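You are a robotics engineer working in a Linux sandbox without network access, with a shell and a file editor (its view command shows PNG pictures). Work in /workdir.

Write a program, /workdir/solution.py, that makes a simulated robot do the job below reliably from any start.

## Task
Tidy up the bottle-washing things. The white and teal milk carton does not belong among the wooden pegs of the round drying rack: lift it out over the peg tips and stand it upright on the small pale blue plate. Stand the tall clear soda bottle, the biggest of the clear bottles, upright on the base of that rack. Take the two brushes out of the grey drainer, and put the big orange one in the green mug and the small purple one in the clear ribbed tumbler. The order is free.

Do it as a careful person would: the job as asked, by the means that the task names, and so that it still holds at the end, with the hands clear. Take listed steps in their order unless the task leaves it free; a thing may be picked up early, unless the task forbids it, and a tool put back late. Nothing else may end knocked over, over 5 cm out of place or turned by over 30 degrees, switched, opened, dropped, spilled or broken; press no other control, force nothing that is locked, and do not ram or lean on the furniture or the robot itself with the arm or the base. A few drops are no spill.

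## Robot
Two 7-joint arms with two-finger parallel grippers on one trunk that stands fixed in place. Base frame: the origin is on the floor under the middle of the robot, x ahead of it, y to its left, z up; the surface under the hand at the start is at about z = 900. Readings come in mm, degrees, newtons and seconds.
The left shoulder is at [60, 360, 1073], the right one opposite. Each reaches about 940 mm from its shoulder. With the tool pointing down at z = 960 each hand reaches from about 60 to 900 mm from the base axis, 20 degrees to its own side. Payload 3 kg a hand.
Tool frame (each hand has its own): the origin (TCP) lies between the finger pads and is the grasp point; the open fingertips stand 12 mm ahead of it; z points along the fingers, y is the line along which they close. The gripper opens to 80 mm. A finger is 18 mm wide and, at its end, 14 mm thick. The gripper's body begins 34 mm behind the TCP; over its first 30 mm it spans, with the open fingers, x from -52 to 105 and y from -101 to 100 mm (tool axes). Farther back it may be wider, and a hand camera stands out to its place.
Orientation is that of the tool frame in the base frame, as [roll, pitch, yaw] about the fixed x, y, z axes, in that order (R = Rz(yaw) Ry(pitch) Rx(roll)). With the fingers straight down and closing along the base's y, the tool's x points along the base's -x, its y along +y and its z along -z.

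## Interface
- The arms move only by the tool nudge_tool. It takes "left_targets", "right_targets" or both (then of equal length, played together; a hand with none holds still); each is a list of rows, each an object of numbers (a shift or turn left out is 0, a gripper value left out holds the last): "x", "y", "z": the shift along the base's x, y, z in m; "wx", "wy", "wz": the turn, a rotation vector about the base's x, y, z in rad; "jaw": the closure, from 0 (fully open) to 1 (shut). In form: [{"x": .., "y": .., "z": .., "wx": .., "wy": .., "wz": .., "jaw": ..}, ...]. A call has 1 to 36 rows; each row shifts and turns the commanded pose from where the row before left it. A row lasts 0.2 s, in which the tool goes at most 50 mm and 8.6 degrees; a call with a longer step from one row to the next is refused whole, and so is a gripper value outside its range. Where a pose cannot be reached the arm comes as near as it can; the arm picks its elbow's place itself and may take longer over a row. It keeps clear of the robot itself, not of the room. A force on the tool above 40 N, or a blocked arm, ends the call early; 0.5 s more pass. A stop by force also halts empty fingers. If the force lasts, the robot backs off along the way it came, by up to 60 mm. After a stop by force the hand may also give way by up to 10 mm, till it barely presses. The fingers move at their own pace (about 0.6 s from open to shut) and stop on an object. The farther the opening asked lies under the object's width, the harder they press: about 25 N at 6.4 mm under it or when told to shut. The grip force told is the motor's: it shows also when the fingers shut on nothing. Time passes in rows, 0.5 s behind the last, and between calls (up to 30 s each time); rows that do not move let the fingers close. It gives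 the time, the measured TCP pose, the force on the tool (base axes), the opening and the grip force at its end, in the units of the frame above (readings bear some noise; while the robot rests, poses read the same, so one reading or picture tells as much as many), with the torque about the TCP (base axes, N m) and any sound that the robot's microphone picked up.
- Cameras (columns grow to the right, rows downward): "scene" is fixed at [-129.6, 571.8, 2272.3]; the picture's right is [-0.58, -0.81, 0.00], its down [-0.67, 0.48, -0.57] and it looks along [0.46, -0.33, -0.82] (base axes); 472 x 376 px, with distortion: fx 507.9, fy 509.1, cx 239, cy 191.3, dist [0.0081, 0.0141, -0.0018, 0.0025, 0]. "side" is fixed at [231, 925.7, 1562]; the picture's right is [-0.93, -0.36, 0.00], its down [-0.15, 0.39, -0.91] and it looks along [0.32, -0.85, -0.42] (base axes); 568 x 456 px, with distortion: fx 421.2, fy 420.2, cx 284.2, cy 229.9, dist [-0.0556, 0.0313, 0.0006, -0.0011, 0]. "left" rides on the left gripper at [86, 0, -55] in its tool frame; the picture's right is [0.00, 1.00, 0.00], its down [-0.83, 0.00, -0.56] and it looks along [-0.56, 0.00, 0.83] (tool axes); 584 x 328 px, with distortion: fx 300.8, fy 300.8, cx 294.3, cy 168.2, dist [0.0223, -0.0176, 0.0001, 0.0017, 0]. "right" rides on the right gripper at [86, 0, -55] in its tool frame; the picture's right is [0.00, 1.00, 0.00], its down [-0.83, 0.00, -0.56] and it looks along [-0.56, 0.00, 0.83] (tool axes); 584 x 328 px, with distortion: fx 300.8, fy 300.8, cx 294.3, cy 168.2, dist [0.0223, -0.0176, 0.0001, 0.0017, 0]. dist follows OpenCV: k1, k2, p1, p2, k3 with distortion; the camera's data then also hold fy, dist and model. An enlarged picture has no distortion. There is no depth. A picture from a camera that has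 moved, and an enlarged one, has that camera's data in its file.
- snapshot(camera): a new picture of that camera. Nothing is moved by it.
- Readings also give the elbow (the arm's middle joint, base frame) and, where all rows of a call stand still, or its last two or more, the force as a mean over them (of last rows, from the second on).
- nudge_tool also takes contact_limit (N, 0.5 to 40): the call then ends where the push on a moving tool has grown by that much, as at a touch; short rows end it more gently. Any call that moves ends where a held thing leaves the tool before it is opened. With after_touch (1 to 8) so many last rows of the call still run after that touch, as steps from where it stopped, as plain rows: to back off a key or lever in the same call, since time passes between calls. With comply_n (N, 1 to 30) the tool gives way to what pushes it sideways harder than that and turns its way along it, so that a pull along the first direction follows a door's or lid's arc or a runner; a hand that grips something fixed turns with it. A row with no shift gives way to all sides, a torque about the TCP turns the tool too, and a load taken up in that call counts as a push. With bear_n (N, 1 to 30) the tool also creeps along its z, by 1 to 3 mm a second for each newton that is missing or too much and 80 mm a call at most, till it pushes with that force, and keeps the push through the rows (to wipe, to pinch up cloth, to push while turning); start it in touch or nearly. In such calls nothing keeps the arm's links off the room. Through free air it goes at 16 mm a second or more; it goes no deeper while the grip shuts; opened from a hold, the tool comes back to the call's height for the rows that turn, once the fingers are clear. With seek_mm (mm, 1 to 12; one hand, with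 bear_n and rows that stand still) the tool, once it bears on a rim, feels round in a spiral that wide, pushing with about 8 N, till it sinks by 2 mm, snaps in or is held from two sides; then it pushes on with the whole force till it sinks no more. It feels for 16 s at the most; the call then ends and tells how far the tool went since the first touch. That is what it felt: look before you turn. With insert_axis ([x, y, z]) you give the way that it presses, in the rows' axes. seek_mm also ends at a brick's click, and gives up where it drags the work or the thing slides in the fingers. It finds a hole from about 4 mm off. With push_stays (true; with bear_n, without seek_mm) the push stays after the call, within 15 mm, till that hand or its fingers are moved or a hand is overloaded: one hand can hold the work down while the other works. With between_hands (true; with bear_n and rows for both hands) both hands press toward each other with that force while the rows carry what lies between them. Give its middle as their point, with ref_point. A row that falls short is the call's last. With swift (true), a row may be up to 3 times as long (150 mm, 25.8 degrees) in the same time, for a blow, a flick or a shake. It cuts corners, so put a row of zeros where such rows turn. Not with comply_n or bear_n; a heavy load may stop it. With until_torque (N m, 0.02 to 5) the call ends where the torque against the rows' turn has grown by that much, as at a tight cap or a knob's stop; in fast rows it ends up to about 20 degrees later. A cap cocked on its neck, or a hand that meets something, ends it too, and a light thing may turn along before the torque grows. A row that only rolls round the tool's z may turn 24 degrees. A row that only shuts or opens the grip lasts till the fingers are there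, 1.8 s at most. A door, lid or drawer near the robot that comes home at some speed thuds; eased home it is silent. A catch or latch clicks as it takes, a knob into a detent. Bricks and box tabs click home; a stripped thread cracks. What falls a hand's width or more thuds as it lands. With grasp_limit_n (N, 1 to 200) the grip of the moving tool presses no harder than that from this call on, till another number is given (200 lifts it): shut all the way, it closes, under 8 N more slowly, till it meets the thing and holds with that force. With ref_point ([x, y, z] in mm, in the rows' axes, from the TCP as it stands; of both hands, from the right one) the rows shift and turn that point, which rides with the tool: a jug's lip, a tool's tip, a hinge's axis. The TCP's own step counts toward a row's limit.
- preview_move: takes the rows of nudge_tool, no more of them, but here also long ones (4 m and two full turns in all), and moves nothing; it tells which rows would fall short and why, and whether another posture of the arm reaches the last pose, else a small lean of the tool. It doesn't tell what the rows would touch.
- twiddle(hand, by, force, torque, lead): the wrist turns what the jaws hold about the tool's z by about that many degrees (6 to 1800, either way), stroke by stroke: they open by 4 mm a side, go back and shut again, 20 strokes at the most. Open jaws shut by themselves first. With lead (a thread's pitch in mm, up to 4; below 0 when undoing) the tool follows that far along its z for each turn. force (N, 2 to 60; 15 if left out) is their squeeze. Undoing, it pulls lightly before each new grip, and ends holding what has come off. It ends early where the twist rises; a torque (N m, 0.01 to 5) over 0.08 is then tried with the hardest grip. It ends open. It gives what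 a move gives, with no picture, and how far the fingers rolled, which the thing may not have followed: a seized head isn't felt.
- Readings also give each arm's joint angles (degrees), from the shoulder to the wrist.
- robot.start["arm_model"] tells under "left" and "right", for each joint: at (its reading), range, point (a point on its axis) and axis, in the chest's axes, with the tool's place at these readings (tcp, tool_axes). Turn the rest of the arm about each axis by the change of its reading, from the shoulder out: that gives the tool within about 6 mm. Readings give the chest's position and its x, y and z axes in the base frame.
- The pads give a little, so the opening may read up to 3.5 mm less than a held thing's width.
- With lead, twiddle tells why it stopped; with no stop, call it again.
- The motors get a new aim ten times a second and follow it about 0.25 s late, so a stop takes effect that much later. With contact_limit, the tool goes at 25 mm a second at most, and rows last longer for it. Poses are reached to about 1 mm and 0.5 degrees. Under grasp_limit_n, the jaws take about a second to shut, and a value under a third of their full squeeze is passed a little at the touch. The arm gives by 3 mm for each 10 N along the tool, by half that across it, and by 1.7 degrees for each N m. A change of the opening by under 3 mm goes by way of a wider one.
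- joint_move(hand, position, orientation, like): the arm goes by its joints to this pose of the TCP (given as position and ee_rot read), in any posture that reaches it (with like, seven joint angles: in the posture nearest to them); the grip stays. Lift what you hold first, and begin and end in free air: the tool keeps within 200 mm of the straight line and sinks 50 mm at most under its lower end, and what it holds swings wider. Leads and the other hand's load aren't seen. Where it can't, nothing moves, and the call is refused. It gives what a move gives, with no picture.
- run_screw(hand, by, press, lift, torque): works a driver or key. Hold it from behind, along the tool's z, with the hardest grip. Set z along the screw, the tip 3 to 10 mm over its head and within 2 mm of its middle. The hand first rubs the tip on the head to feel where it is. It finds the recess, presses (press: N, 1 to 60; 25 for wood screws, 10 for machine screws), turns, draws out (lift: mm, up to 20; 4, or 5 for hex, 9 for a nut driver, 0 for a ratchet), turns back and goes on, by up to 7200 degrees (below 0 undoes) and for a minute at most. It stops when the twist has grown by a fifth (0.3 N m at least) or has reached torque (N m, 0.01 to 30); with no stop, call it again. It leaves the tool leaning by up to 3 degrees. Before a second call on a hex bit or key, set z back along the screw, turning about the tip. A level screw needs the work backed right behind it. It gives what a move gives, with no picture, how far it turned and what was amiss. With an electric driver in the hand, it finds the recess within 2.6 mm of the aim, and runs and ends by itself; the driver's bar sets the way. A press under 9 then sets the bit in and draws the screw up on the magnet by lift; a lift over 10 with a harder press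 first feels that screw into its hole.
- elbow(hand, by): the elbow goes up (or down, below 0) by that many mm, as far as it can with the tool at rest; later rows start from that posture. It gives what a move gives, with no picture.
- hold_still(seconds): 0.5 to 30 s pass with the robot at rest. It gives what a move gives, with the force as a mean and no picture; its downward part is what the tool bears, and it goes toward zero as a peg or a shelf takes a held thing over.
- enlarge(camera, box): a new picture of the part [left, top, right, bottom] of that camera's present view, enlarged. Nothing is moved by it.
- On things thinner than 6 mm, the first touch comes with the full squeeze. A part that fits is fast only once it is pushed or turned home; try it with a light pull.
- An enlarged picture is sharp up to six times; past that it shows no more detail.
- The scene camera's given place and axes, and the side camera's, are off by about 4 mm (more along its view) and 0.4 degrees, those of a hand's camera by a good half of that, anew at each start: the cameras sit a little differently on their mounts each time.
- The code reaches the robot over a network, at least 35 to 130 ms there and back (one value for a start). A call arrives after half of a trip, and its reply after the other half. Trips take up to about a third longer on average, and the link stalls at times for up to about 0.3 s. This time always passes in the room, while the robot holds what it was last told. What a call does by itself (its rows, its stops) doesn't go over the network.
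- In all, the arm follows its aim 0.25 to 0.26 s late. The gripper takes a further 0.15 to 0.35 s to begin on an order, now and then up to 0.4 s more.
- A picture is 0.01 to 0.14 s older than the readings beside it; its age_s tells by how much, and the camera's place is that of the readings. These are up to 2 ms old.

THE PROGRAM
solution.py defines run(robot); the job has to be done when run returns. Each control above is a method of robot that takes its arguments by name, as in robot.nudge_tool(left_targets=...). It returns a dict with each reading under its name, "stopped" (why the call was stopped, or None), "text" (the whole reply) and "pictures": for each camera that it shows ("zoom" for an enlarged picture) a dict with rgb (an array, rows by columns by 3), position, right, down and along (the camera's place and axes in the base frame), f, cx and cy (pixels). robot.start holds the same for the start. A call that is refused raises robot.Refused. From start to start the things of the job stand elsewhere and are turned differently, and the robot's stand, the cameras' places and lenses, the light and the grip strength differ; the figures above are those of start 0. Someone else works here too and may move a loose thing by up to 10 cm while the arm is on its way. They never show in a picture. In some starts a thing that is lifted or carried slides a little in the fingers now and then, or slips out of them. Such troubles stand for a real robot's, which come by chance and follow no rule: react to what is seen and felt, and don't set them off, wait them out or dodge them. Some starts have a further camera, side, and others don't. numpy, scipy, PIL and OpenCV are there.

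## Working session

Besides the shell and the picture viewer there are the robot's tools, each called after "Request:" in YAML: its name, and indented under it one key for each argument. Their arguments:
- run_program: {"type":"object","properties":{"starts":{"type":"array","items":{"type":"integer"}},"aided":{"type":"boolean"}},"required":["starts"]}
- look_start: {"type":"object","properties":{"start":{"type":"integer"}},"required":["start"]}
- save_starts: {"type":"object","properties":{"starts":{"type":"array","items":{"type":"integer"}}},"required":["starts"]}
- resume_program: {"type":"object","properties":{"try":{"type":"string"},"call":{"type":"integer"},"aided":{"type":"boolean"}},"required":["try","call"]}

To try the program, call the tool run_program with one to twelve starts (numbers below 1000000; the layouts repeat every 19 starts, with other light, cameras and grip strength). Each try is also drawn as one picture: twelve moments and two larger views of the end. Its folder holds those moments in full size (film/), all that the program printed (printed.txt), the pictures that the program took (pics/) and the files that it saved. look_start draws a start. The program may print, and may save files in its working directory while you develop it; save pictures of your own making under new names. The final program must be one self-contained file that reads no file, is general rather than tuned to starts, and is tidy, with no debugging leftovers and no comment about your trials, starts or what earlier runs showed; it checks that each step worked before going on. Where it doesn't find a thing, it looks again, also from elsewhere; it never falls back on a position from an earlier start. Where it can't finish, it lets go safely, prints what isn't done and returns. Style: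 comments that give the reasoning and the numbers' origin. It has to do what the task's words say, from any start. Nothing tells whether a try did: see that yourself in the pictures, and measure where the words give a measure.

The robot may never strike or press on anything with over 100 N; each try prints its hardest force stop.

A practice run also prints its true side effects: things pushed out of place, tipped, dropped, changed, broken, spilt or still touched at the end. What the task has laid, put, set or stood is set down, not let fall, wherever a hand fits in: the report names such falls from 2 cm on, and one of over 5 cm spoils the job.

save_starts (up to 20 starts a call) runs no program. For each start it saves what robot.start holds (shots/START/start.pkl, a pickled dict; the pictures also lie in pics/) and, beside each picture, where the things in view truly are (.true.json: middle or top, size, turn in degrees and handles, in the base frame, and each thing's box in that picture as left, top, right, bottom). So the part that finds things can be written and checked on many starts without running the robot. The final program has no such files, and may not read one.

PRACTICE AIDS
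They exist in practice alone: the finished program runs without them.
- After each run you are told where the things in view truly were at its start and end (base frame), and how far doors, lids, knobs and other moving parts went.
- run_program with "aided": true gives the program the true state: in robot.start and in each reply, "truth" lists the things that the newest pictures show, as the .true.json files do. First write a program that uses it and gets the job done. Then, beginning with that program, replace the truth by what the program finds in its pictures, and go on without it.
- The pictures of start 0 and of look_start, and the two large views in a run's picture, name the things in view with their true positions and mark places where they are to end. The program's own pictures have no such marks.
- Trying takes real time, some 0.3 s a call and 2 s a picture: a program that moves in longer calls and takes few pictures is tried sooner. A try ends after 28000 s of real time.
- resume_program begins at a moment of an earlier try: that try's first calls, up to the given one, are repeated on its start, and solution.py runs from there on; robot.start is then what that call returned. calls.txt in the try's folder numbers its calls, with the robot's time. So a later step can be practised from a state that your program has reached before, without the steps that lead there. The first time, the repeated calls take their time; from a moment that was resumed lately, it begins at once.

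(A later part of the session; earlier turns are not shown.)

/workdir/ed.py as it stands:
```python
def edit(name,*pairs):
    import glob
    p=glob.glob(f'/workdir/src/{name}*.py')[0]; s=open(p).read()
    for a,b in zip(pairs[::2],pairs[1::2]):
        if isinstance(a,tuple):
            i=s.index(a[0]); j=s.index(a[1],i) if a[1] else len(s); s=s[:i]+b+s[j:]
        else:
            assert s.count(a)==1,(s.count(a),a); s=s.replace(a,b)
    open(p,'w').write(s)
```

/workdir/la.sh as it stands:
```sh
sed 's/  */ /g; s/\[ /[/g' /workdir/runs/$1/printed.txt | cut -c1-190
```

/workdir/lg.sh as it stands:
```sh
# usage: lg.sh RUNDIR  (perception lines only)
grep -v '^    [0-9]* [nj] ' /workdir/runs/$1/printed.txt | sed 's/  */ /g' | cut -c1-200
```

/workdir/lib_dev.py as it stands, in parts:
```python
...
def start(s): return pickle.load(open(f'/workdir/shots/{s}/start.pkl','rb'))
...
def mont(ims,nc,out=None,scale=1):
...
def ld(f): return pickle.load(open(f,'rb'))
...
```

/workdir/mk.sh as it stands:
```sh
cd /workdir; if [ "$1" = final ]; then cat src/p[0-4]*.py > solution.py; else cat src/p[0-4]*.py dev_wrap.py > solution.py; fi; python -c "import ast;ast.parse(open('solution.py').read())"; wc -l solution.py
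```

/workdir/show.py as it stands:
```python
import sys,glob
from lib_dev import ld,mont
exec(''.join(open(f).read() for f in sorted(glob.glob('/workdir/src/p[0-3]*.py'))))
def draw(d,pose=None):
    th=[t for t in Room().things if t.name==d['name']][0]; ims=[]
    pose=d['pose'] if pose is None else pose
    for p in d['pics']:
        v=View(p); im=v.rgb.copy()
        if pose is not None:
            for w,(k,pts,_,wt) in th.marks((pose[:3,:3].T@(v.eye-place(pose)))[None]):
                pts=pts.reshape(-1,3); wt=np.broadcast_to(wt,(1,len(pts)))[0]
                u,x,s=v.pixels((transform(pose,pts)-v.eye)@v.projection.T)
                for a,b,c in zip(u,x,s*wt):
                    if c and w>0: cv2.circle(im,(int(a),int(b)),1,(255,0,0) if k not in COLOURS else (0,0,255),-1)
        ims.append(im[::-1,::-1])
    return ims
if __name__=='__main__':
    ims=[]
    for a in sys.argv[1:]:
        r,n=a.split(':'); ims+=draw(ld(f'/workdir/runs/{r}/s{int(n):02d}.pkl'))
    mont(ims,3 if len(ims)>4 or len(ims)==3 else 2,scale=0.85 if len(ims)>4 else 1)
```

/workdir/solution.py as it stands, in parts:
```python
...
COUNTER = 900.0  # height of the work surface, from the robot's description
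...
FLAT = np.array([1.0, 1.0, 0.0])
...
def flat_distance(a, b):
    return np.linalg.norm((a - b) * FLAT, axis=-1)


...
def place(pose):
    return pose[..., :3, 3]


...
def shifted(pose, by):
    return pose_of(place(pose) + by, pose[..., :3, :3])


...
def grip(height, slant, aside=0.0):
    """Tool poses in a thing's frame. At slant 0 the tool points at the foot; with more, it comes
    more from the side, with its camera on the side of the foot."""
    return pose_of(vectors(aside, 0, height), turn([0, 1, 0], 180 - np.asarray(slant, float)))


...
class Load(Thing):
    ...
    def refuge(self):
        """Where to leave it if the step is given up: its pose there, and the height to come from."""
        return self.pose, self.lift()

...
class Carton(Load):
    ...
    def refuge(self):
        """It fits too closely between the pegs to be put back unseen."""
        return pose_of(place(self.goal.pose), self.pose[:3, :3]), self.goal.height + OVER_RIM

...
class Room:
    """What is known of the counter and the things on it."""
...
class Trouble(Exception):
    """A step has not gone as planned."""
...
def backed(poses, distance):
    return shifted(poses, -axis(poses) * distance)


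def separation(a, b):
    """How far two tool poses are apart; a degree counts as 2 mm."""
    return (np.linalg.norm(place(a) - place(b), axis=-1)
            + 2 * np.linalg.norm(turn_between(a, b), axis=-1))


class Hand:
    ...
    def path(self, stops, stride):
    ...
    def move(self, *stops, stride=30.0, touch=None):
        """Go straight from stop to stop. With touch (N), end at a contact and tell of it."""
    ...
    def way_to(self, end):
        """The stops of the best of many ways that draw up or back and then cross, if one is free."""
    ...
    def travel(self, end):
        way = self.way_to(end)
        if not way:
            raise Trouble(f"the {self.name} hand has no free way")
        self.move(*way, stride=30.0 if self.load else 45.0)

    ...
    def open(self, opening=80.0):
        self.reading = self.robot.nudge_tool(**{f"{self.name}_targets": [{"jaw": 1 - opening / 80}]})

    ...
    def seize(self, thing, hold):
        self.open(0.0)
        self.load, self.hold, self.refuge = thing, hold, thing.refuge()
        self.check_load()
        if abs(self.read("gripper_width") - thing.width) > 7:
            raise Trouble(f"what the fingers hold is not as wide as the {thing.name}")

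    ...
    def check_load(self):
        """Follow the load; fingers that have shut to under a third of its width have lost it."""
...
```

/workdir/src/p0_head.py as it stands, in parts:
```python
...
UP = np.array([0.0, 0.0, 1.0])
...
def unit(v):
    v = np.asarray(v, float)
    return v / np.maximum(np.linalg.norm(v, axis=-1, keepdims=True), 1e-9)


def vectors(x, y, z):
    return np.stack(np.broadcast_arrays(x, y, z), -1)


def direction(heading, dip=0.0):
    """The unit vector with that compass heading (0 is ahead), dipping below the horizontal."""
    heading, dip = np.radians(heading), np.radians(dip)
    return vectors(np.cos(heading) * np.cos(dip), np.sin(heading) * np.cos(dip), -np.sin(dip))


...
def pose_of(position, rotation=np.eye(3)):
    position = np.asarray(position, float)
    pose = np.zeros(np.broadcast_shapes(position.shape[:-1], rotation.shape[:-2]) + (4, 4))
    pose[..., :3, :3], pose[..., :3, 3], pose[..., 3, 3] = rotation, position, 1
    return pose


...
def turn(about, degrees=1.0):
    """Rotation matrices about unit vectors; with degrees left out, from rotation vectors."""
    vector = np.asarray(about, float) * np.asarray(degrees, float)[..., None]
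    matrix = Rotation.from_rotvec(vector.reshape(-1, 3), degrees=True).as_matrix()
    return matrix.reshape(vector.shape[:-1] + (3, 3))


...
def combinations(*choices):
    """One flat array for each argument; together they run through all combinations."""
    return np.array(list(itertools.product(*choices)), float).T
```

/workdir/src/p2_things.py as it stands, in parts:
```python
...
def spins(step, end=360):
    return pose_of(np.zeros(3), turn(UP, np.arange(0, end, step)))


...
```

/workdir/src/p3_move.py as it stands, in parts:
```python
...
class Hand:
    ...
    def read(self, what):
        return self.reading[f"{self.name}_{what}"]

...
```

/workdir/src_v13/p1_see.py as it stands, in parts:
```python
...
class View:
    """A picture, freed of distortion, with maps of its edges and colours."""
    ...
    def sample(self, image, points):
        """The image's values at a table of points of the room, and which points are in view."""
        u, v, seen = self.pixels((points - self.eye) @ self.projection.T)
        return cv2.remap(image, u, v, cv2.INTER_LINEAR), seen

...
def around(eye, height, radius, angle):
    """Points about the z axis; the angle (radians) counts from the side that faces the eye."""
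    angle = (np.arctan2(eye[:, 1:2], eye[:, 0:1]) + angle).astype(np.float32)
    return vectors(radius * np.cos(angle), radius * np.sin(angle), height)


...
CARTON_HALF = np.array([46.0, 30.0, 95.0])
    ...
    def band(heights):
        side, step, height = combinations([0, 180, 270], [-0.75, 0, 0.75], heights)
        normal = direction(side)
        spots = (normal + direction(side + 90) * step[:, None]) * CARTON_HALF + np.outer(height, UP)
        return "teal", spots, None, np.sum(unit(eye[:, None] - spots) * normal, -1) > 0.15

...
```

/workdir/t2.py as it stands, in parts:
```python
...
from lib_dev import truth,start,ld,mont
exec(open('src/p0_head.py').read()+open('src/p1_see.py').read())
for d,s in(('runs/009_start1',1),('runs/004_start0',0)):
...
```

View /workdir/v/m.png

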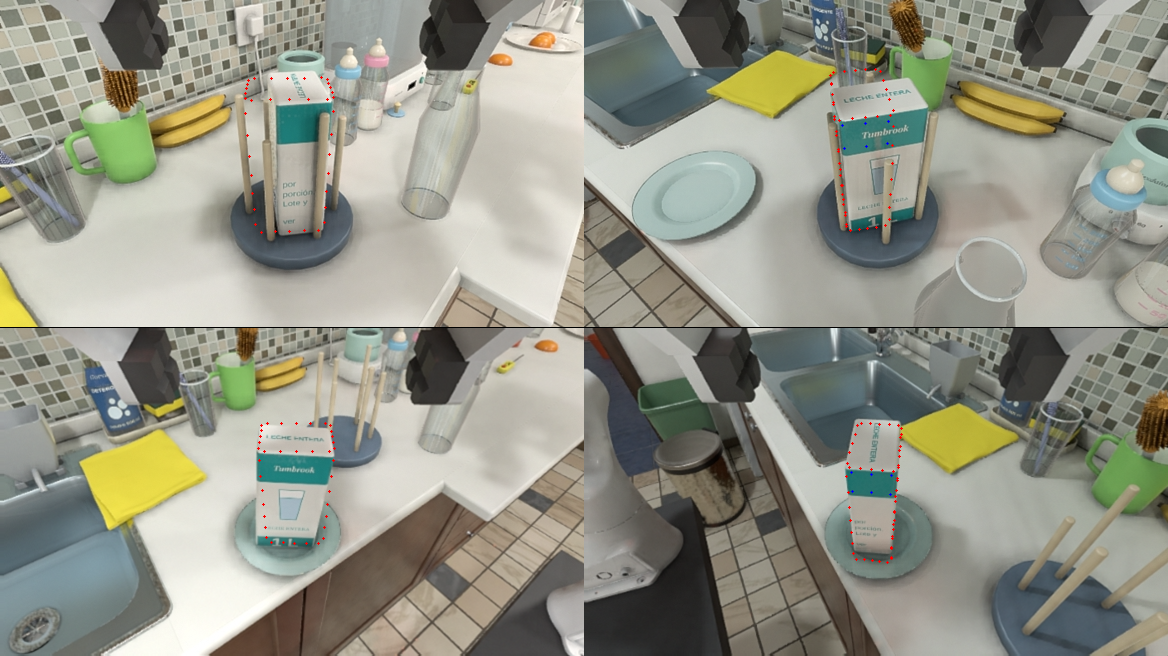

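```bash
cd /workdir && T=7 python ev.py '01[345]_*' look:carton hold:carton; cat > e3.py <<'E'
from ed import edit
edit('p1',('''    def band(heights):''','''def big_head_marks'''),
'''    def band(sides, heights):
        side, step, height = combinations(sides, [-0.8, 0, 0.8], heights)
        normal = direction(side)
        spots = (normal + direction(side + 90) * step[:, None]) * CARTON_HALF + np.outer(height, UP)
        return "teal", spots, None, np.sum(unit(eye[:, None] - spots) * normal, -1) > 0.15

    across = around(eye, 0, 1, np.radians([90, -90] * 3))
    beside = np.sign(across) * CARTON_HALF + 5 * across + np.outer([156, 168, 180] * 2, UP)
    return [(0.6, ("edge", np.array(points), np.array(tangents), np.array(shows).T)),
            (0.4, band([0, 180, 270], [153, 183])), (-0.3, band([0, 180, 270], [110, 140])),
            (-0.3, band([90], [168])), (-0.3, ("teal", beside, None, 1))]


''')
E
python e3.py; T=7 python ev.py '01[345]_*' look:carton hold:carton; grep -h 'hold.*carton' runs/01[45]*/printed.txt | sed 's/  */ /g' | cut -c22-110
```

```text
look:carton 128 q min/med 0.53 0.71 worst view 0.14 bias [-1.   0.1 -0.3] err med/90/max [ 2.8  6.  17.9] ang 3.2 83.6
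    013_start11:25 q0.61/0.56 [ 4 10  0]; 013_start11:32 q0.65/0.14 [-3 -6 -3]; 015_start108:22 q0.59/0.51 [-6 -3  0]; 015_start108:24 q0.61/0.17 [-5 17  0]; 015_start108:26 q0.60/0.19 [-4 14  0]; 015_start108:28 q0.58/0.16 [-3 15  0]; 015_start108:30 q0.60/0.17 [-4 14  0]; 015_start108:38 q0.59/0.17 [-4 15  0];
hold:carton 34 q min/med 0.52 0.63 worst view 0.16 bias [ 0.2  0.1 -1.3] err med/90/max [2.8 4.6 7.5] ang 0.4 2.9
    015_start108:43 q0.58/0.16 [ 0 -3 -6];
look:carton 128 q min/med 0.52 0.70 worst view 0.16 bias [-1.  -1.  -0.3] err med/90/max [ 2.6  5.6 11.3] ang -0.8 11.8
    013_start11:25 q0.57/0.56 [0 8 0]; 014_start24:24 q0.56/0.49 [-8 -1  0]; 015_start108:22 q0.57/0.45 [-5 -4  0]; 015_start108:46 q0.55/0.44 [-4 -9 -3];
hold:carton 34 q min/med 0.37 0.60 worst view 0.06 bias [ 0.1  0.  -1.2] err med/90/max [2.7 4.3 7.7] ang 0.4 2.4
    015_start108:43 q0.43/0.06 [ 0 -3 -6];
0.63 before err [ 0 -1 2] tilt 0/2 after err [ 1 1 -3] tilt 2/2 foot shift [4 2 4]
0.68 before err [-1 -2 1] tilt 0/0 after err [ 0 -1 -5] tilt 1/0 foot shift [1 0 5]
0.56 before err [1 1 7] tilt 0/0 after err [ 1 -1 2] tilt 1/0 foot shift [ 0 -1 5]
0.64 before err [ 1 0 -1] tilt 0/0 after err [ 3 1 -2] tilt 0/0 foot shift [0 2 1]
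0.73 before err [-1 -1 5] tilt 1/1 after err [ 1 -1 -3] tilt 1/1 foot shift [ 0 -2 8]
0.56 before err [-1 -1 1] tilt 0/1 after err [0 1 0] tilt 0/1 foot shift [-2 0 1]
0.59 before err [ 2 4 -1] tilt 0/0 after err [1 5 1] tilt 1/0 foot shift [ 0 0 -1]
0.60 before err [-2 -2 1] tilt 0/0 after err [-1 -1 -2] tilt 1/0 foot shift [0 1 3]
0.64 before err [0 0 0] tilt 0/2 after err [ 0 0 -4] tilt 1/2 foot shift [3 0 3]
0.70 before err [ 4 -3 2] tilt 0/3 after err [ 2 0 -1] tilt 3/3 foot shift [7 2 0]
0.58 before err [ 2 -1 3] tilt 0/1 after err [-1 2 -1] tilt 2/1 foot shift [7 1 2]
0.64 before err [ 1 2 -1] tilt 0/3 after err [1 1 3] tilt 3/3 foot shift [ 3 -2 -4]
0.56 before err [2 2 4] tilt 0/0 after err [1 0 2] tilt 0/0 foot shift [2 0 2]
0.68 before err [ 5 -4 1] tilt 0/7 after err [-1 2 -4] tilt 8/7 foot shift [22 2 -1]
0.61 before err [ 0 -1 -1] tilt 0/1 after err [-2 -3 -3] tilt 2/1 foot shift [5 0 1]
0.70 before err [0 0 3] tilt 0/0 after err [ 2 3 -1] tilt 1/0 foot shift [-2 -1 4]
0.69 before err [-1 -1 1] tilt 0/0 after err [ 0 0 -3] tilt 1/0 foot shift [0 0 3]
0.66 before err [0 1 0] tilt 0/0 after err [ 2 -2 0] tilt 1/0 foot shift [ 2 -3 0]
0.58 before err [-1 0 3] tilt 0/0 after err [1 2 0] tilt 0/0 foot shift [-2 0 3]
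0.58 before err [1 2 0] tilt 0/0 after err [-1 -4 -6] tilt 3/0 foot shift [10 -3 6]
0.61 before err [2 2 5] tilt 0/0 after err [1 1 1] tilt 1/0 foot shift [1 0 3]
0.52 before err [-1 -2 0] tilt 0/1 after err [-2 -2 -1] tilt 1/1 foot shift [0 2 0]
0.65 before err [-2 1 0] tilt 0/0 after err [0 2 0] tilt 1/0 foot shift [-1 2 0]
0.63 before err [-1 -2 3] tilt 0/0 after err [-1 1 -3] tilt 0/0 foot shift [-1 1 5]
```

```bash
cd /workdir && cat > e3.py <<'E'
from ed import edit
edit('p3','''        poses = tool @ pose_of(vectors(x, 0, z), turn([0, 1, 0], swing)) @ self.hold
''','''        poses = tool @ pose_of(vectors(x, 0, z), turn([0, 1, 0], swing)) @ self.hold
        poses = np.concatenate(poses @ spins(180)[:, None])  # front and back are easily mixed up
''')
E
python e3.py; T=6 python ev.py '01[345]_*' hold:carton; python show.py 014_start24:24 015_start108:22 015_start106:21;  sh la.sh 015_start106 | grep -B8 'purple brush is no' | grep -v ' n [lr] ' | cut -c1-130
```

```text
hold:carton 34 q min/med 0.48 0.60 worst view 0.21 bias [ 0.2  0.2 -1.3] err med/90/max [2.8 4.5 8.2] ang 0.3 2.4
    015_start108:43 q0.49/0.29 [ 0 -4 -6];
 look 20 tumbler 0.36 err [4 -2 0] tilt 0/0 0.3s 
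 look 21 purple brush 0.76 err [11 -1 -1] tilt 36/35 1.4s 
 confirm purple brush 0.64 err [11 -1 -1] tilt 36/35 -> err [11 -1 -1] tilt 36/35
Trouble with the purple brush: the purple brush is no longer where it was seen.
```

View /workdir/v/m.png

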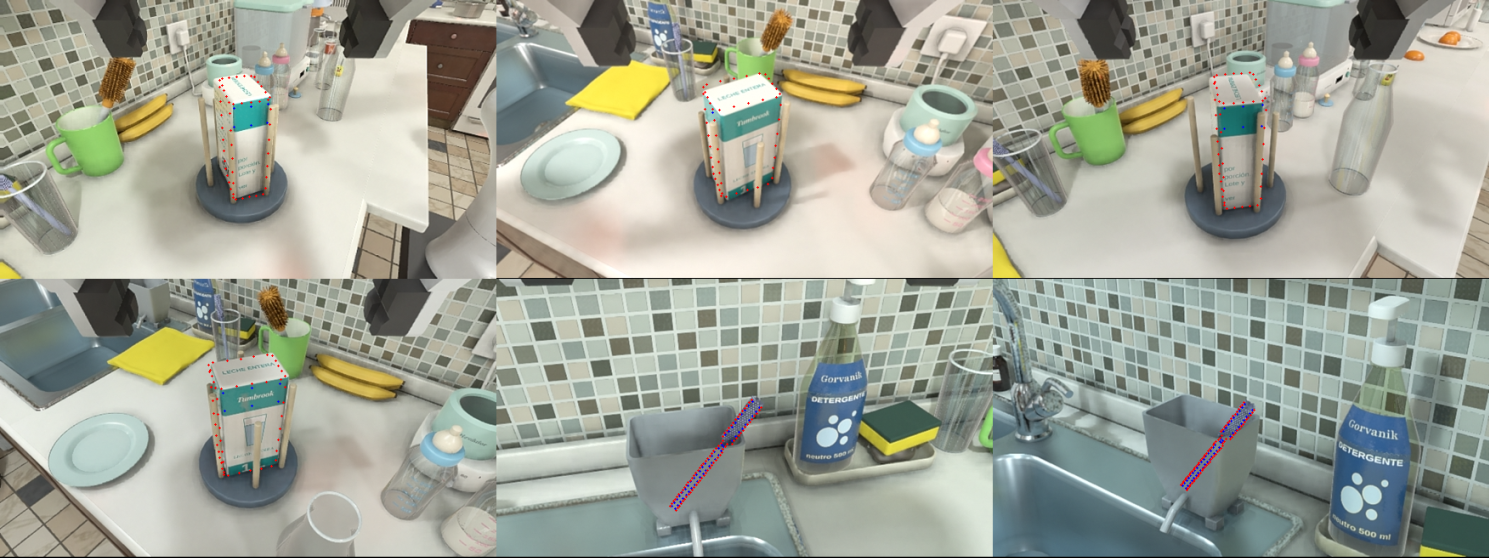

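```bash
cd /workdir && cat > e4.py <<'E'
from ed import edit
edit('p3','np.linalg.norm(off) > 15','np.linalg.norm(off) > 22',
'''    def seize(self, thing, hold):
        self.open(0.0)
        self.load, self.hold, self.refuge = thing, hold, thing.refuge()
''','''    def seize(self, thing, grip):
        """From before a thing, go up to it and take hold of it."""
        grasp = thing.pose @ grip
        self.open(thing.opening)
        self.move(backed(grasp, 60))
        # Beside a lying brush the fingertips feel for the ground and then leave it again by a
        # third of the brush's thickness, or they would pinch up a cloth that it lies on.
        on_ground = isinstance(thing, Brush) and place(grasp)[2] < COUNTER + 30
        if self.move(shifted(grasp, -10 * UP * on_ground), touch=2 if on_ground else 4):
            if separation(self.pose, grasp) > (18 if on_ground else 9):
                raise Trouble(f"the fingers met something on the way to the {thing.name}")
            if on_ground:
                self.move(shifted(self.pose, UP * thing.width / 3))
        self.open(0.0)
        self.load, self.refuge = thing, thing.refuge()
        self.hold = np.linalg.inv(self.pose) @ thing.pose
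''')
edit('p4',
('''            grasp = thing.pose @ np.linalg.inv(hold)''','''            hand.move(shifted(hand.pose, UP * thing.lift'''),
'''            hand.seize(thing, grip)
''','hold = np.linalg.inv(grasp) @ thing.pose','grip = np.linalg.inv(thing.pose) @ grasp')
edit('p2','def grip(height','def tool_poses(height','grips = grip([164','grips = tool_poses([164','= grip(211','= tool_poses(211','= grip(202','= tool_poses(202','= grip(157','= tool_poses(157')
E
python e4.py && cat > dev_drop.py <<'E'

# ---- rehearsal: the fingers are opened part of the way through the first carry
_carry=Hand.carry; DROPPED=set()
def _carry2(s,end):
    th=s.load
    if th.name not in DROP or th.name in DROPPED: return _carry(s,end)
    DROPPED.add(th.name); lo,hi=DROP[th.name]
    share=np.random.default_rng(int(abs(s.robot.start['left_position'][0])*10+s.robot.start['pictures']['left']['f']*100)+len(DROPPED)).uniform(lo,hi)
    if th.name=='soda bottle':
        foot,goal=place(th.pose),place(end@s.hold)
        s.travel(shifted(s.pose,unit((goal-foot)*FLAT)*max(flat_distance(foot,goal)-160,0)))
        way=(shifted(s.pose,(goal-foot)*UP),end)
    else: way=s.way_to(end)
    poses=s.path(way,30); n=max(int(len(poses)*share),1)
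    rows=s.rows(poses[:min(n+3,36)]); k=f'{s.name}_targets'; rows[k][min(n,len(rows[k])-1)]['jaw']=0.0
    print('DROP',th.name,'%.2f'%share)
    s.reading=s.robot.nudge_tool(**rows); s.open(0.0); s.check_load()
Hand.carry=_carry2
_ri2=Room.__init__
def _rinit2(s):
    _ri2(s); s.loads=[t for t in s.loads if t.name in ONLY]
Room.__init__=_rinit2
E
cat > mkd.sh <<'E'
# usage: mkd.sh "DROP dict" "ONLY list"
cd /workdir; sh mk.sh; echo "DROP=$1; ONLY=$2" >> solution.py; cat dev_drop.py >> solution.py
E
sh mkd.sh "{'orange brush':(0.05,0.7),'purple brush':(0.05,0.7)}" "['orange brush','purple brush']"
```

```text
1362 solution.py
```

Request:
run_program:
  starts: [0,1,2,4,7,10]
  aided: true

```text
start 0: the program ran to its end; ended at 490 s after 369 calls; force stops 0; side effects: bottle brush was dropped, not set down; picture: runs/016_start0/film.png
truly, at the start (base frame, mm): milk carton middle [500.0, -100.0, 1017.0], turned -37.0 degrees; dessert plate middle [361.0, 142.0, 909.0], turned 83.0 degrees; soda bottle middle [404.0, -438.0, 1012.0], turned 84.0 degrees; bottle drying rack middle [500.0, -100.0, 1000.0], turned -90.0 degrees; bottle brush middle [784.0, 425.0, 1020.0], turned -90.0 degrees; green plastic mug middle [792.0, 12.0, 959.0], turned 90.0 degrees; teat brush middle [764.0, 440.0, 990.0], turned -90.0 degrees; ribbed tumbler middle [840.0, 77.0, 968.0], turned -90.0 degrees; blue baby bottle teat middle [580.0, -345.0, 1061.0], turned -90.0 degrees; pink baby bottle teat middle [575.0, -435.0, 1061.0], turned -90.0 degrees
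truly, at the end (base frame, mm): milk carton middle [500.0, -100.0, 1017.0], turned -37.0 degrees; dessert plate middle [361.0, 142.0, 909.0], turned 83.0 degrees; soda bottle middle [404.0, -438.0, 1012.0], turned 84.0 degrees; bottle drying rack middle [500.0, -100.0, 1000.0], turned -90.0 degrees; bottle brush middle [715.0, 55.0, 909.0], turned -166.0 degrees; green plastic mug middle [792.0, 12.0, 959.0], turned 90.0 degrees; teat brush middle [839.0, 89.0, 986.0], turned -6.0 degrees; ribbed tumbler middle [840.0, 77.0, 968.0], turned -90.0 degrees; pink baby bottle teat middle [575.0, -435.0, 1061.0], turned -90.0 degrees; blue baby bottle teat middle [580.0, -345.0, 1061.0], turned -90.0 degrees; steam steriliser lid middle [684.0, -620.0, 1152.0], turned to -0.0 degrees (shut 0.0, open 88.0)
truly, parts that move: steam steriliser lid turns from 0 (shut) to 88 (open) degrees: -0 at the start, -0 to -0 on the way, -0 at the end; dish soap bottle pump slides from 0 (shut) to 14 (open) mm: -0 at the start, -0 to -0 on the way, -0 at the end; kitchen tap spout turns from 0 (shut) to 75 (open) degrees: 0 at the start, 0 to 0 on the way, 0 at the end; kitchen tap lever turns from 0 (shut) to 28 (open) degrees: -0 at the start, -0 to -0 on the way, -0 at the end

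start 1: the program ran to its end; ended at 506 s after 387 calls; force stops 0; side effects: none; picture: runs/016_start1/film.png
truly, at the start (base frame, mm): milk carton middle [500.0, -100.0, 1017.0], turned -37.0 degrees; dessert plate middle [414.0, 244.0, 909.0], turned -63.0 degrees; soda bottle middle [279.0, -314.0, 1012.0], turned 171.0 degrees; bottle drying rack middle [500.0, -100.0, 1000.0], turned -90.0 degrees; bottle brush middle [784.0, 425.0, 1020.0], turned -90.0 degrees; green plastic mug middle [792.0, 13.0, 959.0], turned 90.0 degrees; teat brush middle [764.0, 440.0, 990.0], turned -90.0 degrees; ribbed tumbler middle [683.0, 21.0, 968.0], turned 143.0 degrees
truly, at the end (base frame, mm): milk carton middle [500.0, -100.0, 1017.0], turned -37.0 degrees; dessert plate middle [414.0, 244.0, 909.0], turned -63.0 degrees; soda bottle middle [279.0, -314.0, 1012.0], turned 171.0 degrees; bottle drying rack middle [500.0, -100.0, 1000.0], turned -90.0 degrees; bottle brush middle [511.0, 627.0, 744.0], turned -174.0 degrees; green plastic mug middle [792.0, 13.0, 959.0], turned 90.0 degrees; teat brush middle [677.0, 234.0, 914.0], turned -180.0 degrees; ribbed tumbler middle [683.0, 21.0, 968.0], turned 143.0 degrees; pink baby bottle teat middle [575.0, -435.0, 1061.0], turned -90.0 degrees; blue baby bottle teat middle [580.0, -345.0, 1061.0], turned -90.0 degrees; steam steriliser lid middle [684.0, -620.0, 1152.0], turned to -0.0 degrees (shut 0.0, open 88.0)
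truly, parts that move: steam steriliser lid turns from 0 (shut) to 88 (open) degrees: -0 at the start, -0 to -0 on the way, -0 at the end; dish soap bottle pump slides from 0 (shut) to 14 (open) mm: -0 at the start, -0 to -0 on the way, -0 at the end; bottle warmer dial turns from 0 (shut) to 110 (open) degrees: 0 at the start, 0 to 0 on the way, 0 at the end; kitchen tap lever turns from 0 (shut) to 28 (open) degrees: -0 at the start, -0 to -0 on the way, -0 at the end; kitchen tap spout turns from 0 (shut) to 75 (open) degrees: 0 at the start, 0 to 0 on the way, 0 at the end; mug cupboard door turns from 0 (shut) to 100 (open) degrees: 0 at the start, 0 to 0 on the way, 0 at the end

start 2: the program ran to its end; ended at 531 s after 398 calls; force stops 0; side effects: none; picture: runs/016_start2/film.png
truly, at the start (base frame, mm): milk carton middle [600.0, -150.0, 1017.0], turned -37.0 degrees; dessert plate middle [463.0, 118.0, 909.0], turned -157.0 degrees; soda bottle middle [501.0, -377.0, 1012.0], turned -73.0 degrees; bottle drying rack middle [600.0, -150.0, 1000.0], turned -90.0 degrees; bottle brush middle [884.0, 375.0, 1020.0], turned -90.0 degrees; green plastic mug middle [892.0, -38.0, 959.0], turned 90.0 degrees; teat brush middle [864.0, 390.0, 990.0], turned -90.0 degrees; ribbed tumbler middle [758.0, -82.0, 968.0], turned 77.0 degrees; dish soap bottle pump middle [917.0, 228.0, 1164.0], slid to -0.0 (shut 0.0, open 14.0)
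truly, at the end (base frame, mm): milk carton middle [600.0, -150.0, 1017.0], turned -37.0 degrees; dessert plate middle [463.0, 118.0, 909.0], turned -157.0 degrees; soda bottle middle [501.0, -377.0, 1012.0], turned -73.0 degrees; bottle drying rack middle [600.0, -150.0, 1000.0], turned -90.0 degrees; bottle brush middle [819.0, 92.0, 914.0], turned 29.0 degrees; green plastic mug middle [894.0, -42.0, 959.0], turned 90.0 degrees; teat brush middle [854.0, 331.0, 916.0], turned 114.0 degrees; ribbed tumbler middle [758.0, -82.0, 968.0], turned 77.0 degrees
truly, parts that move: dish soap bottle pump slides from 0 (shut) to 14 (open) mm: -0 at the start, -0 to -0 on the way, -0 at the end; bottle warmer dial turns from 0 (shut) to 110 (open) degrees: 0 at the start, 0 to 0 on the way, 0 at the end; kitchen tap spout turns from 0 (shut) to 75 (open) degrees: 0 at the start, 0 to 0 on the way, 0 at the end; kitchen tap lever turns from 0 (shut) to 28 (open) degrees: -0 at the start, -0 to -0 on the way, -0 at the end; steam steriliser lid turns from 0 (shut) to 88 (open) degrees: -0 at the start, -0 to -0 on the way, -0 at the end

start 4: the program ran to its end; ended at 485 s after 362 calls; force stops 0; side effects: none; picture: runs/016_start4/film.png
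truly, at the start (base frame, mm): milk carton middle [500.0, -200.0, 1017.0], turned -37.0 degrees; dessert plate middle [414.0, 80.0, 909.0], turned 28.0 degrees; soda bottle middle [301.0, -349.0, 1012.0], turned -98.0 degrees; bottle drying rack middle [500.0, -200.0, 1000.0], turned -90.0 degrees; bottle brush middle [784.0, 325.0, 1020.0], turned -90.0 degrees; green plastic mug middle [792.0, -87.0, 959.0], turned 90.0 degrees; teat brush middle [764.0, 340.0, 990.0], turned -90.0 degrees; ribbed tumbler middle [608.0, -20.0, 968.0], turned 152.0 degrees; blue baby bottle teat middle [580.0, -445.0, 1061.0], turned -90.0 degrees; dish soap bottle pump middle [817.0, 178.0, 1164.0], slid to -0.0 (shut 0.0, open 14.0)
truly, at the end (base frame, mm): milk carton middle [500.0, -200.0, 1017.0], turned -37.0 degrees; dessert plate middle [414.0, 80.0, 909.0], turned 28.0 degrees; soda bottle middle [301.0, -349.0, 1012.0], turned -98.0 degrees; bottle drying rack middle [500.0, -200.0, 1000.0], turned -90.0 degrees; bottle brush middle [558.0, 483.0, 744.0], turned 127.0 degrees; green plastic mug middle [792.0, -87.0, 959.0], turned 90.0 degrees; teat brush middle [609.0, -31.0, 987.0], turned -75.0 degrees; ribbed tumbler middle [608.0, -20.0, 968.0], turned 152.0 degrees; blue baby bottle teat middle [580.0, -445.0, 1061.0], turned -90.0 degrees; pink baby bottle teat middle [575.0, -535.0, 1061.0], turned -90.0 degrees
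truly, parts that move: dish soap bottle pump slides from 0 (shut) to 14 (open) mm: -0 at the start, -0 to -0 on the way, -0 at the end; bottle warmer dial turns from 0 (shut) to 110 (open) degrees: 0 at the start, 0 to 0 on the way, 0 at the end; kitchen tap spout turns from 0 (shut) to 75 (open) degrees: 0 at the start, 0 to 0 on the way, 0 at the end; kitchen tap lever turns from 0 (shut) to 28 (open) degrees: -0 at the start, -0 to -0 on the way, -0 at the end

start 7: the program ran to its end; ended at 555 s after 439 calls; force stops 0; side effects: none; picture: runs/016_start7/film.png
truly, at the start (base frame, mm): milk carton middle [550.0, -150.0, 1017.0], turned -37.0 degrees; dessert plate middle [479.0, 140.0, 909.0], turned -98.0 degrees; soda bottle middle [341.0, -397.0, 1012.0], turned 21.0 degrees; bottle drying rack middle [550.0, -150.0, 1000.0], turned -90.0 degrees; bottle brush middle [834.0, 375.0, 1020.0], turned -90.0 degrees; green plastic mug middle [842.0, -38.0, 959.0], turned 90.0 degrees; teat brush middle [814.0, 390.0, 990.0], turned -90.0 degrees; ribbed tumbler middle [890.0, 27.0, 968.0], turned -90.0 degrees; blue baby bottle teat middle [630.0, -395.0, 1061.0], turned -90.0 degrees; pink baby bottle teat middle [625.0, -485.0, 1061.0], turned -90.0 degrees
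truly, at the end (base frame, mm): milk carton middle [550.0, -150.0, 1017.0], turned -37.0 degrees; dessert plate middle [479.0, 140.0, 909.0], turned -98.0 degrees; soda bottle middle [341.0, -397.0, 1012.0], turned 21.0 degrees; bottle drying rack middle [550.0, -150.0, 1000.0], turned -90.0 degrees; bottle brush middle [781.0, 25.0, 909.0], turned 180.0 degrees; green plastic mug middle [842.0, -38.0, 959.0], turned 90.0 degrees; teat brush middle [783.0, 163.0, 913.0], turned 21.0 degrees; ribbed tumbler middle [890.0, 27.0, 968.0], turned -90.0 degrees; pink baby bottle teat middle [625.0, -485.0, 1061.0], turned -90.0 degrees; blue baby bottle teat middle [630.0, -395.0, 1061.0], turned -90.0 degrees
truly, parts that move: dish soap bottle pump slides from 0 (shut) to 14 (open) mm: -0 at the start, -0 to -0 on the way, -0 at the end; bottle warmer dial turns from 0 (shut) to 110 (open) degrees: 0 at the start, 0 to 0 on the way, 0 at the end; kitchen tap spout turns from 0 (shut) to 75 (open) degrees: 0 at the start, 0 to 0 on the way, 0 at the end; kitchen tap lever turns from 0 (shut) to 28 (open) degrees: -0 at the start, -0 to -0 on the way, -0 at the end; steam steriliser lid turns from 0 (shut) to 88 (open) degrees: -0 at the start, -0 to -0 on the way, -0 at the end

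start 10: the program ran to its end; ended at 694 s after 499 calls; force stops 0; side effects: none; picture: runs/016_start10/film.png
truly, at the start (base frame, mm): milk carton middle [600.0, -100.0, 1017.0], turned -37.0 degrees; dessert plate middle [530.0, 123.0, 909.0], turned -161.0 degrees; soda bottle middle [330.0, -441.0, 1012.0], turned 31.0 degrees; bottle drying rack middle [600.0, -100.0, 1000.0], turned -90.0 degrees; bottle brush middle [884.0, 425.0, 1020.0], turned -90.0 degrees; green plastic mug middle [892.0, 13.0, 959.0], turned 90.0 degrees; teat brush middle [864.0, 440.0, 990.0], turned -90.0 degrees; ribbed tumbler middle [751.0, 26.0, 968.0], turned -164.0 degrees; blue baby bottle teat middle [680.0, -345.0, 1061.0], turned -90.0 degrees; dish soap bottle pump middle [917.0, 278.0, 1164.0], slid to -0.0 (shut 0.0, open 14.0); pink baby bottle teat middle [675.0, -435.0, 1061.0], turned -90.0 degrees
truly, at the end (base frame, mm): milk carton middle [600.0, -100.0, 1017.0], turned -37.0 degrees; dessert plate middle [530.0, 123.0, 909.0], turned -161.0 degrees; soda bottle middle [330.0, -441.0, 1012.0], turned 31.0 degrees; bottle drying rack middle [600.0, -100.0, 1000.0], turned -90.0 degrees; bottle brush middle [845.0, 71.0, 909.0], turned -5.0 degrees; green plastic mug middle [893.0, 12.0, 959.0], turned 91.0 degrees; teat brush middle [706.0, 63.0, 905.0], turned 133.0 degrees; ribbed tumbler middle [762.0, 15.0, 968.0], turned -163.0 degrees
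truly, parts that move: dish soap bottle pump slides from 0 (shut) to 14 (open) mm: -0 at the start, -0 to -0 on the way, -0 at the end; kitchen tap spout turns from 0 (shut) to 75 (open) degrees: 0 at the start, 0 to 0 on the way, 0 at the end; kitchen tap lever turns from 0 (shut) to 28 (open) degrees: -0 at the start, -0 to -0 on the way, -0 at the end; bottle warmer dial turns from 0 (shut) to 110 (open) degrees: 0 at the start, 0 to 0 on the way, 0 at the end; steam steriliser lid turns from 0 (shut) to 88 (open) degrees: -0 at the start, -0 to -0 on the way, -0 at the end
```

```bash
cd /workdir && for s in 0 1 2 4 7 10; do echo "== $s"; sh lg.sh 016_start$s | sed -n '/DROP/,$p' | grep -v '^ *true\|look.* mug\|look.* tumbler\|^ *$' | sed 's/Trouble with the [a-z]* brush/T/; s/ brush//; s/ [0-9.]*s *\(BAD\)*$//; s/SHORT.*(row [0-9]*://' | cut -c1-70 | head -19 | tr '\n' '|'; echo; done
```

```text
== 0
DROP orange 0.53|T: the orange is not between the fingers.| look 12 orange 0.00 none| look 13 orange 0.00 none| guess 14 orange 0.48 err [-5 -3 2] tilt 92/89| look 15 orange 0.70 err [ 0 -2 -2] tilt 84/89|T: there is no room to take hold of the orange.| look 17 orange 0.71 err [ 1 -2 -4] tilt 83/89|T: there is no room to take hold of the orange.| look 19 orange 0.70 err [-1 -2 -2] tilt 86/89|T: there is no room to take hold of the orange.| look 21 orange 0.71 err [ 0 -2 -3] tilt 84/89| look 23 purple 0.70 err [-3 -1 3] tilt 36/35| confirm purple 0.77 err [-3 -1 3] tilt 36/35 -> err [-4 0 3] tilt 36/|DROP purple 0.28|T: the purple is not between the fingers.| look 25 purple 0.60 err [ 60 18 -78] tilt 59/89|T: there is no room to take hold of the purple.| look 27 purple 0.74 err [-1 -4 -2] tilt 76/89|
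== 1
DROP orange 0.18|T: the orange is not between the fingers.| look 12 orange 0.00 none| look 13 orange 0.00 none| guess 14 orange 0.00 none| look 15 orange 0.00 none| guess 16 orange 0.00 none| look 17 orange 0.00 none| guess 18 orange 0.00 none| look 19 orange 0.00 none| guess 20 orange 0.00 none| look 21 orange 0.00 none|T: the orange is not to be seen.| look 23 purple 0.69 err [ 6 3 -3] tilt 37/35| confirm purple 0.71 err [ 6 3 -3] tilt 37/35 -> err [ 9 2 -3] tilt 37|DROP purple 0.26|T: the purple is not between the fingers.| look 25 purple 0.00 none| look 26 purple 0.00 none|
== 2
DROP orange 0.43|T: the orange is not between the fingers.| look 12 orange 0.00 none| look 13 orange 0.00 none| guess 14 orange 0.45 err [ 5 -2 -5] tilt 94/92| look 15 orange 0.78 err [ 3 0 -4] tilt 91/92|T: there is no room to take hold of the orange.| look 17 orange 0.79 err [ 3 1 -3] tilt 91/92|T: there is no room to take hold of the orange.| look 19 orange 0.79 err [ 4 0 -3] tilt 92/92|T: there is no room to take hold of the orange.| look 21 orange 0.78 err [ 4 0 -4] tilt 92/92| look 23 purple 0.78 err [3 3 2] tilt 37/35| confirm purple 0.69 err [3 3 2] tilt 37/35 -> err [4 2 2] tilt 37/35|DROP purple 0.24|T: the purple is not between the fingers.| look 25 purple 0.64 err [ 2 3 -2] tilt 93/93|T: there is no room to take hold of the purple.| look 27 purple 0.59 err [ 0 -1 -1] tilt 93/93|
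== 4
DROP orange 0.10|T: the orange is not between the fingers.| look 12 orange 0.00 none| look 13 orange 0.00 none| guess 14 orange 0.58 err [ 0 6 -1] tilt 88/89| look 15 orange 0.64 err [-2 3 2] tilt 89/89|T: there is no room to take hold of the orange.| look 17 orange 0.63 err [-1 5 3] tilt 89/89|T: there is no room to take hold of the orange.| look 19 orange 0.63 err [-1 5 3] tilt 89/89|T: there is no room to take hold of the orange.| look 21 orange 0.64 err [-1 6 2] tilt 89/89| look 23 purple 0.74 err [-5 4 4] tilt 41/40| confirm purple 0.77 err [-5 4 4] tilt 41/40 -> err [-4 3 4] tilt 41/4|DROP purple 0.37|T: the purple is not between the fingers.| look 25 purple 0.00 none| look 26 purple 0.00 none| guess 27 purple 0.44 err [-2 3 4] tilt 93/91|
== 7
DROP orange 0.48|T: the orange is not between the fingers.| look 12 orange 0.00 none| look 13 orange 0.00 none| guess 14 orange 0.42 err [-6 -1 -1] tilt 92/89| look 15 orange 0.65 err [-1 1 0] tilt 88/89|T: there is no room to take hold of the orange.| look 17 orange 0.64 err [-2 1 1] tilt 89/89|T: there is no room to take hold of the orange.| look 19 orange 0.64 err [-2 1 2] tilt 89/89|T: there is no room to take hold of the orange.| look 21 orange 0.64 err [-3 2 2] tilt 90/89| look 23 purple 0.71 err [-11 -1 6] tilt 40/40| confirm purple 0.77 err [-11 -1 6] tilt 40/40 -> err [-10 1 6] tilt 4|DROP purple 0.36|T: the purple is not between the fingers.| look 25 purple 0.00 none| look 26 purple 0.00 none| guess 27 purple 0.43 err [ 0 6 -2] tilt 75/92|
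== 10
DROP orange 0.65|T: the orange is not between the fingers.| look 12 orange 0.00 none| look 13 orange 0.00 none| guess 14 orange 0.00 none| look 15 orange 0.00 none| guess 16 orange 0.00 none| look 17 orange 0.00 none| guess 18 orange 0.00 none| look 19 orange 0.00 none| guess 20 orange 0.00 none| look 21 orange 0.00 none|T: the orange is not to be seen.| look 23 purple 0.77 err [-6 -2 6] tilt 37/35| confirm purple 0.78 err [-6 -2 6] tilt 37/35 -> err [-8 0 6] tilt 37/|DROP purple 0.64|T: the purple is not between the fingers.| look 25 purple 0.00 none| look 26 purple 0.00 none|
```

```bash
cd /workdir && python - <<'E'
import glob,cv2,numpy as np
from lib_dev import *
ims=[]
for s in (0,1,2,4,7,10):
    fs=[f for f in sorted(glob.glob(f'runs/016_start{s}/s[0-9]*.pkl')) if ld(f)['name']=='purple brush' and ld(f)['kind']=='look']
    ims.append(ld(fs[-1])['pics'][0]['rgb'][::-1,::-1])
mont(ims,3,scale=0.85)
E
```

```text
(no output)
```

View /workdir/v/m.png

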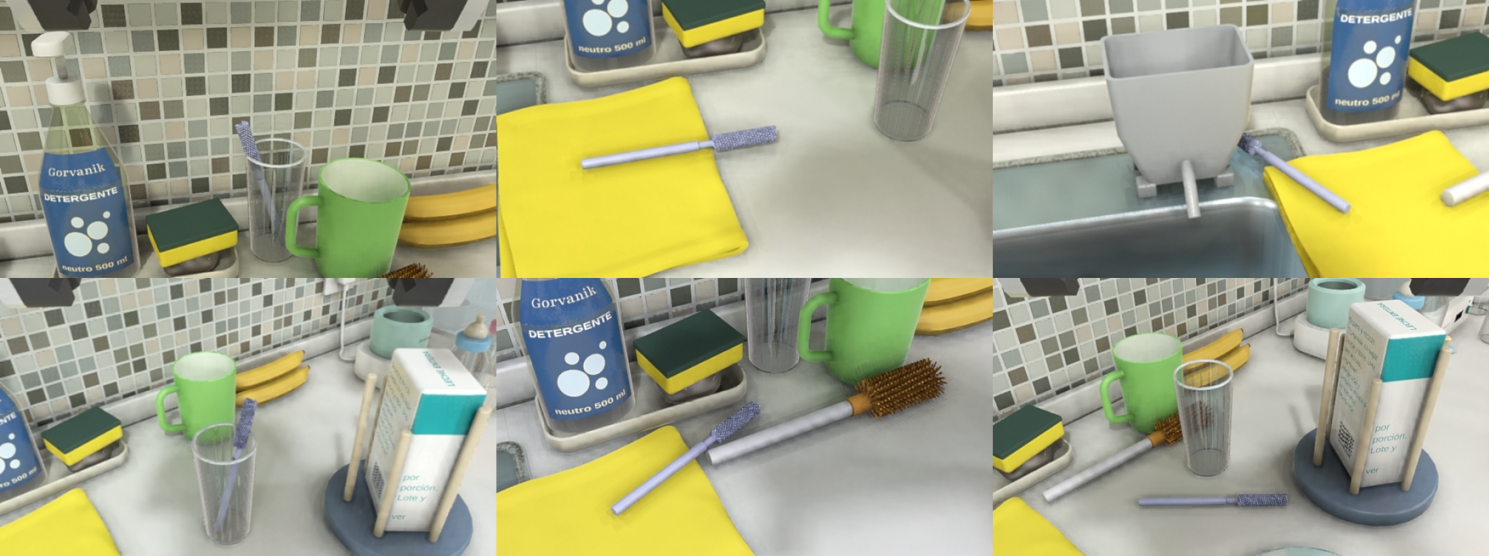

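```bash
cd /workdir && python - <<'E'
from lib_dev import *
exec(open('src/p0_head.py').read()); exec(open('src/p1_see.py').read())
d=ld('runs/016_start1/s14.pkl'); print(d['wall'])
x,y=np.arange(950,200,-1.5),np.arange(1000,150,-1.5)
ims=[]
for p in [d['pics'][0],d['pics'][4],start(1)['pictures']['scene']]:
    v=View(p); im,seen=v.sample(v.rgb,vectors(x[:,None],y,900.)); im=np.ascontiguousarray(im*seen[...,None])
    for X in range(300,950,100):
        cv2.putText(im,str(X),(0,int((950-X)/1.5)),0,0.4,(255,0,0))
        for Y in range(200,1000,100):
            cv2.circle(im,(int((1000-Y)/1.5),int((950-X)/1.5)),2,(255,0,0),-1); cv2.putText(im,str(Y),(int((1000-Y)/1.5),490),0,0.4,(255,0,0))
    ims.append(im)
mont(ims,3,scale=0.9)
E
T=9 python ev.py '016_*' look:purple look:orange | cut -c1-600
```

```text
900.0
look:purple 59 q min/med 0.54 0.68 worst view 0.06 bias [-1.4  1.2  0.9] err med/90/max [ 4.3 10.9 24.7] ang -1.1 25.8
    016_start0:25 q0.60/0.45 [ 60  17 -77]; 016_start1:25 q0.00/0.00 [99 99 99]; 016_start1:26 q0.00/0.00 [99 99 99]; 016_start1:28 q0.62/0.34 [ 21   9 -24]; 016_start1:30 q0.66/0.55 [-11   0   9]; 016_start1:32 q0.62/0.29 [ 19  17 -21]; 016_start1:34 q0.66/0.47 [ 19   5 -22]; 016_start1:41 q0.68/0.39 [-24   4  22];
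look:orange 62 q min/med 0.57 0.69 worst view 0.53 bias [ 1.8  1.1 -1.6] err med/90/max [ 5.  10.5 16.4] ang -1.5 6.8
    016_start0:12 q0.00/0.00 [99 99 99]; 016_start0:13 q0.00/0.00 [99 99 99]; 016_start1:10 q0.57/0.56 [14  5 -5]; 016_start1:12 q0.00/0.00 [99 99 99]; 016_start1:13 q0.00/0.00 [99 99 99]; 016_start1:15 q0.00/0.00 [99 99 99]; 016_start1:17 q0.00/0.00 [99 99 99]; 016_start1:19 q0.00/0.00 [99 99 99];
```

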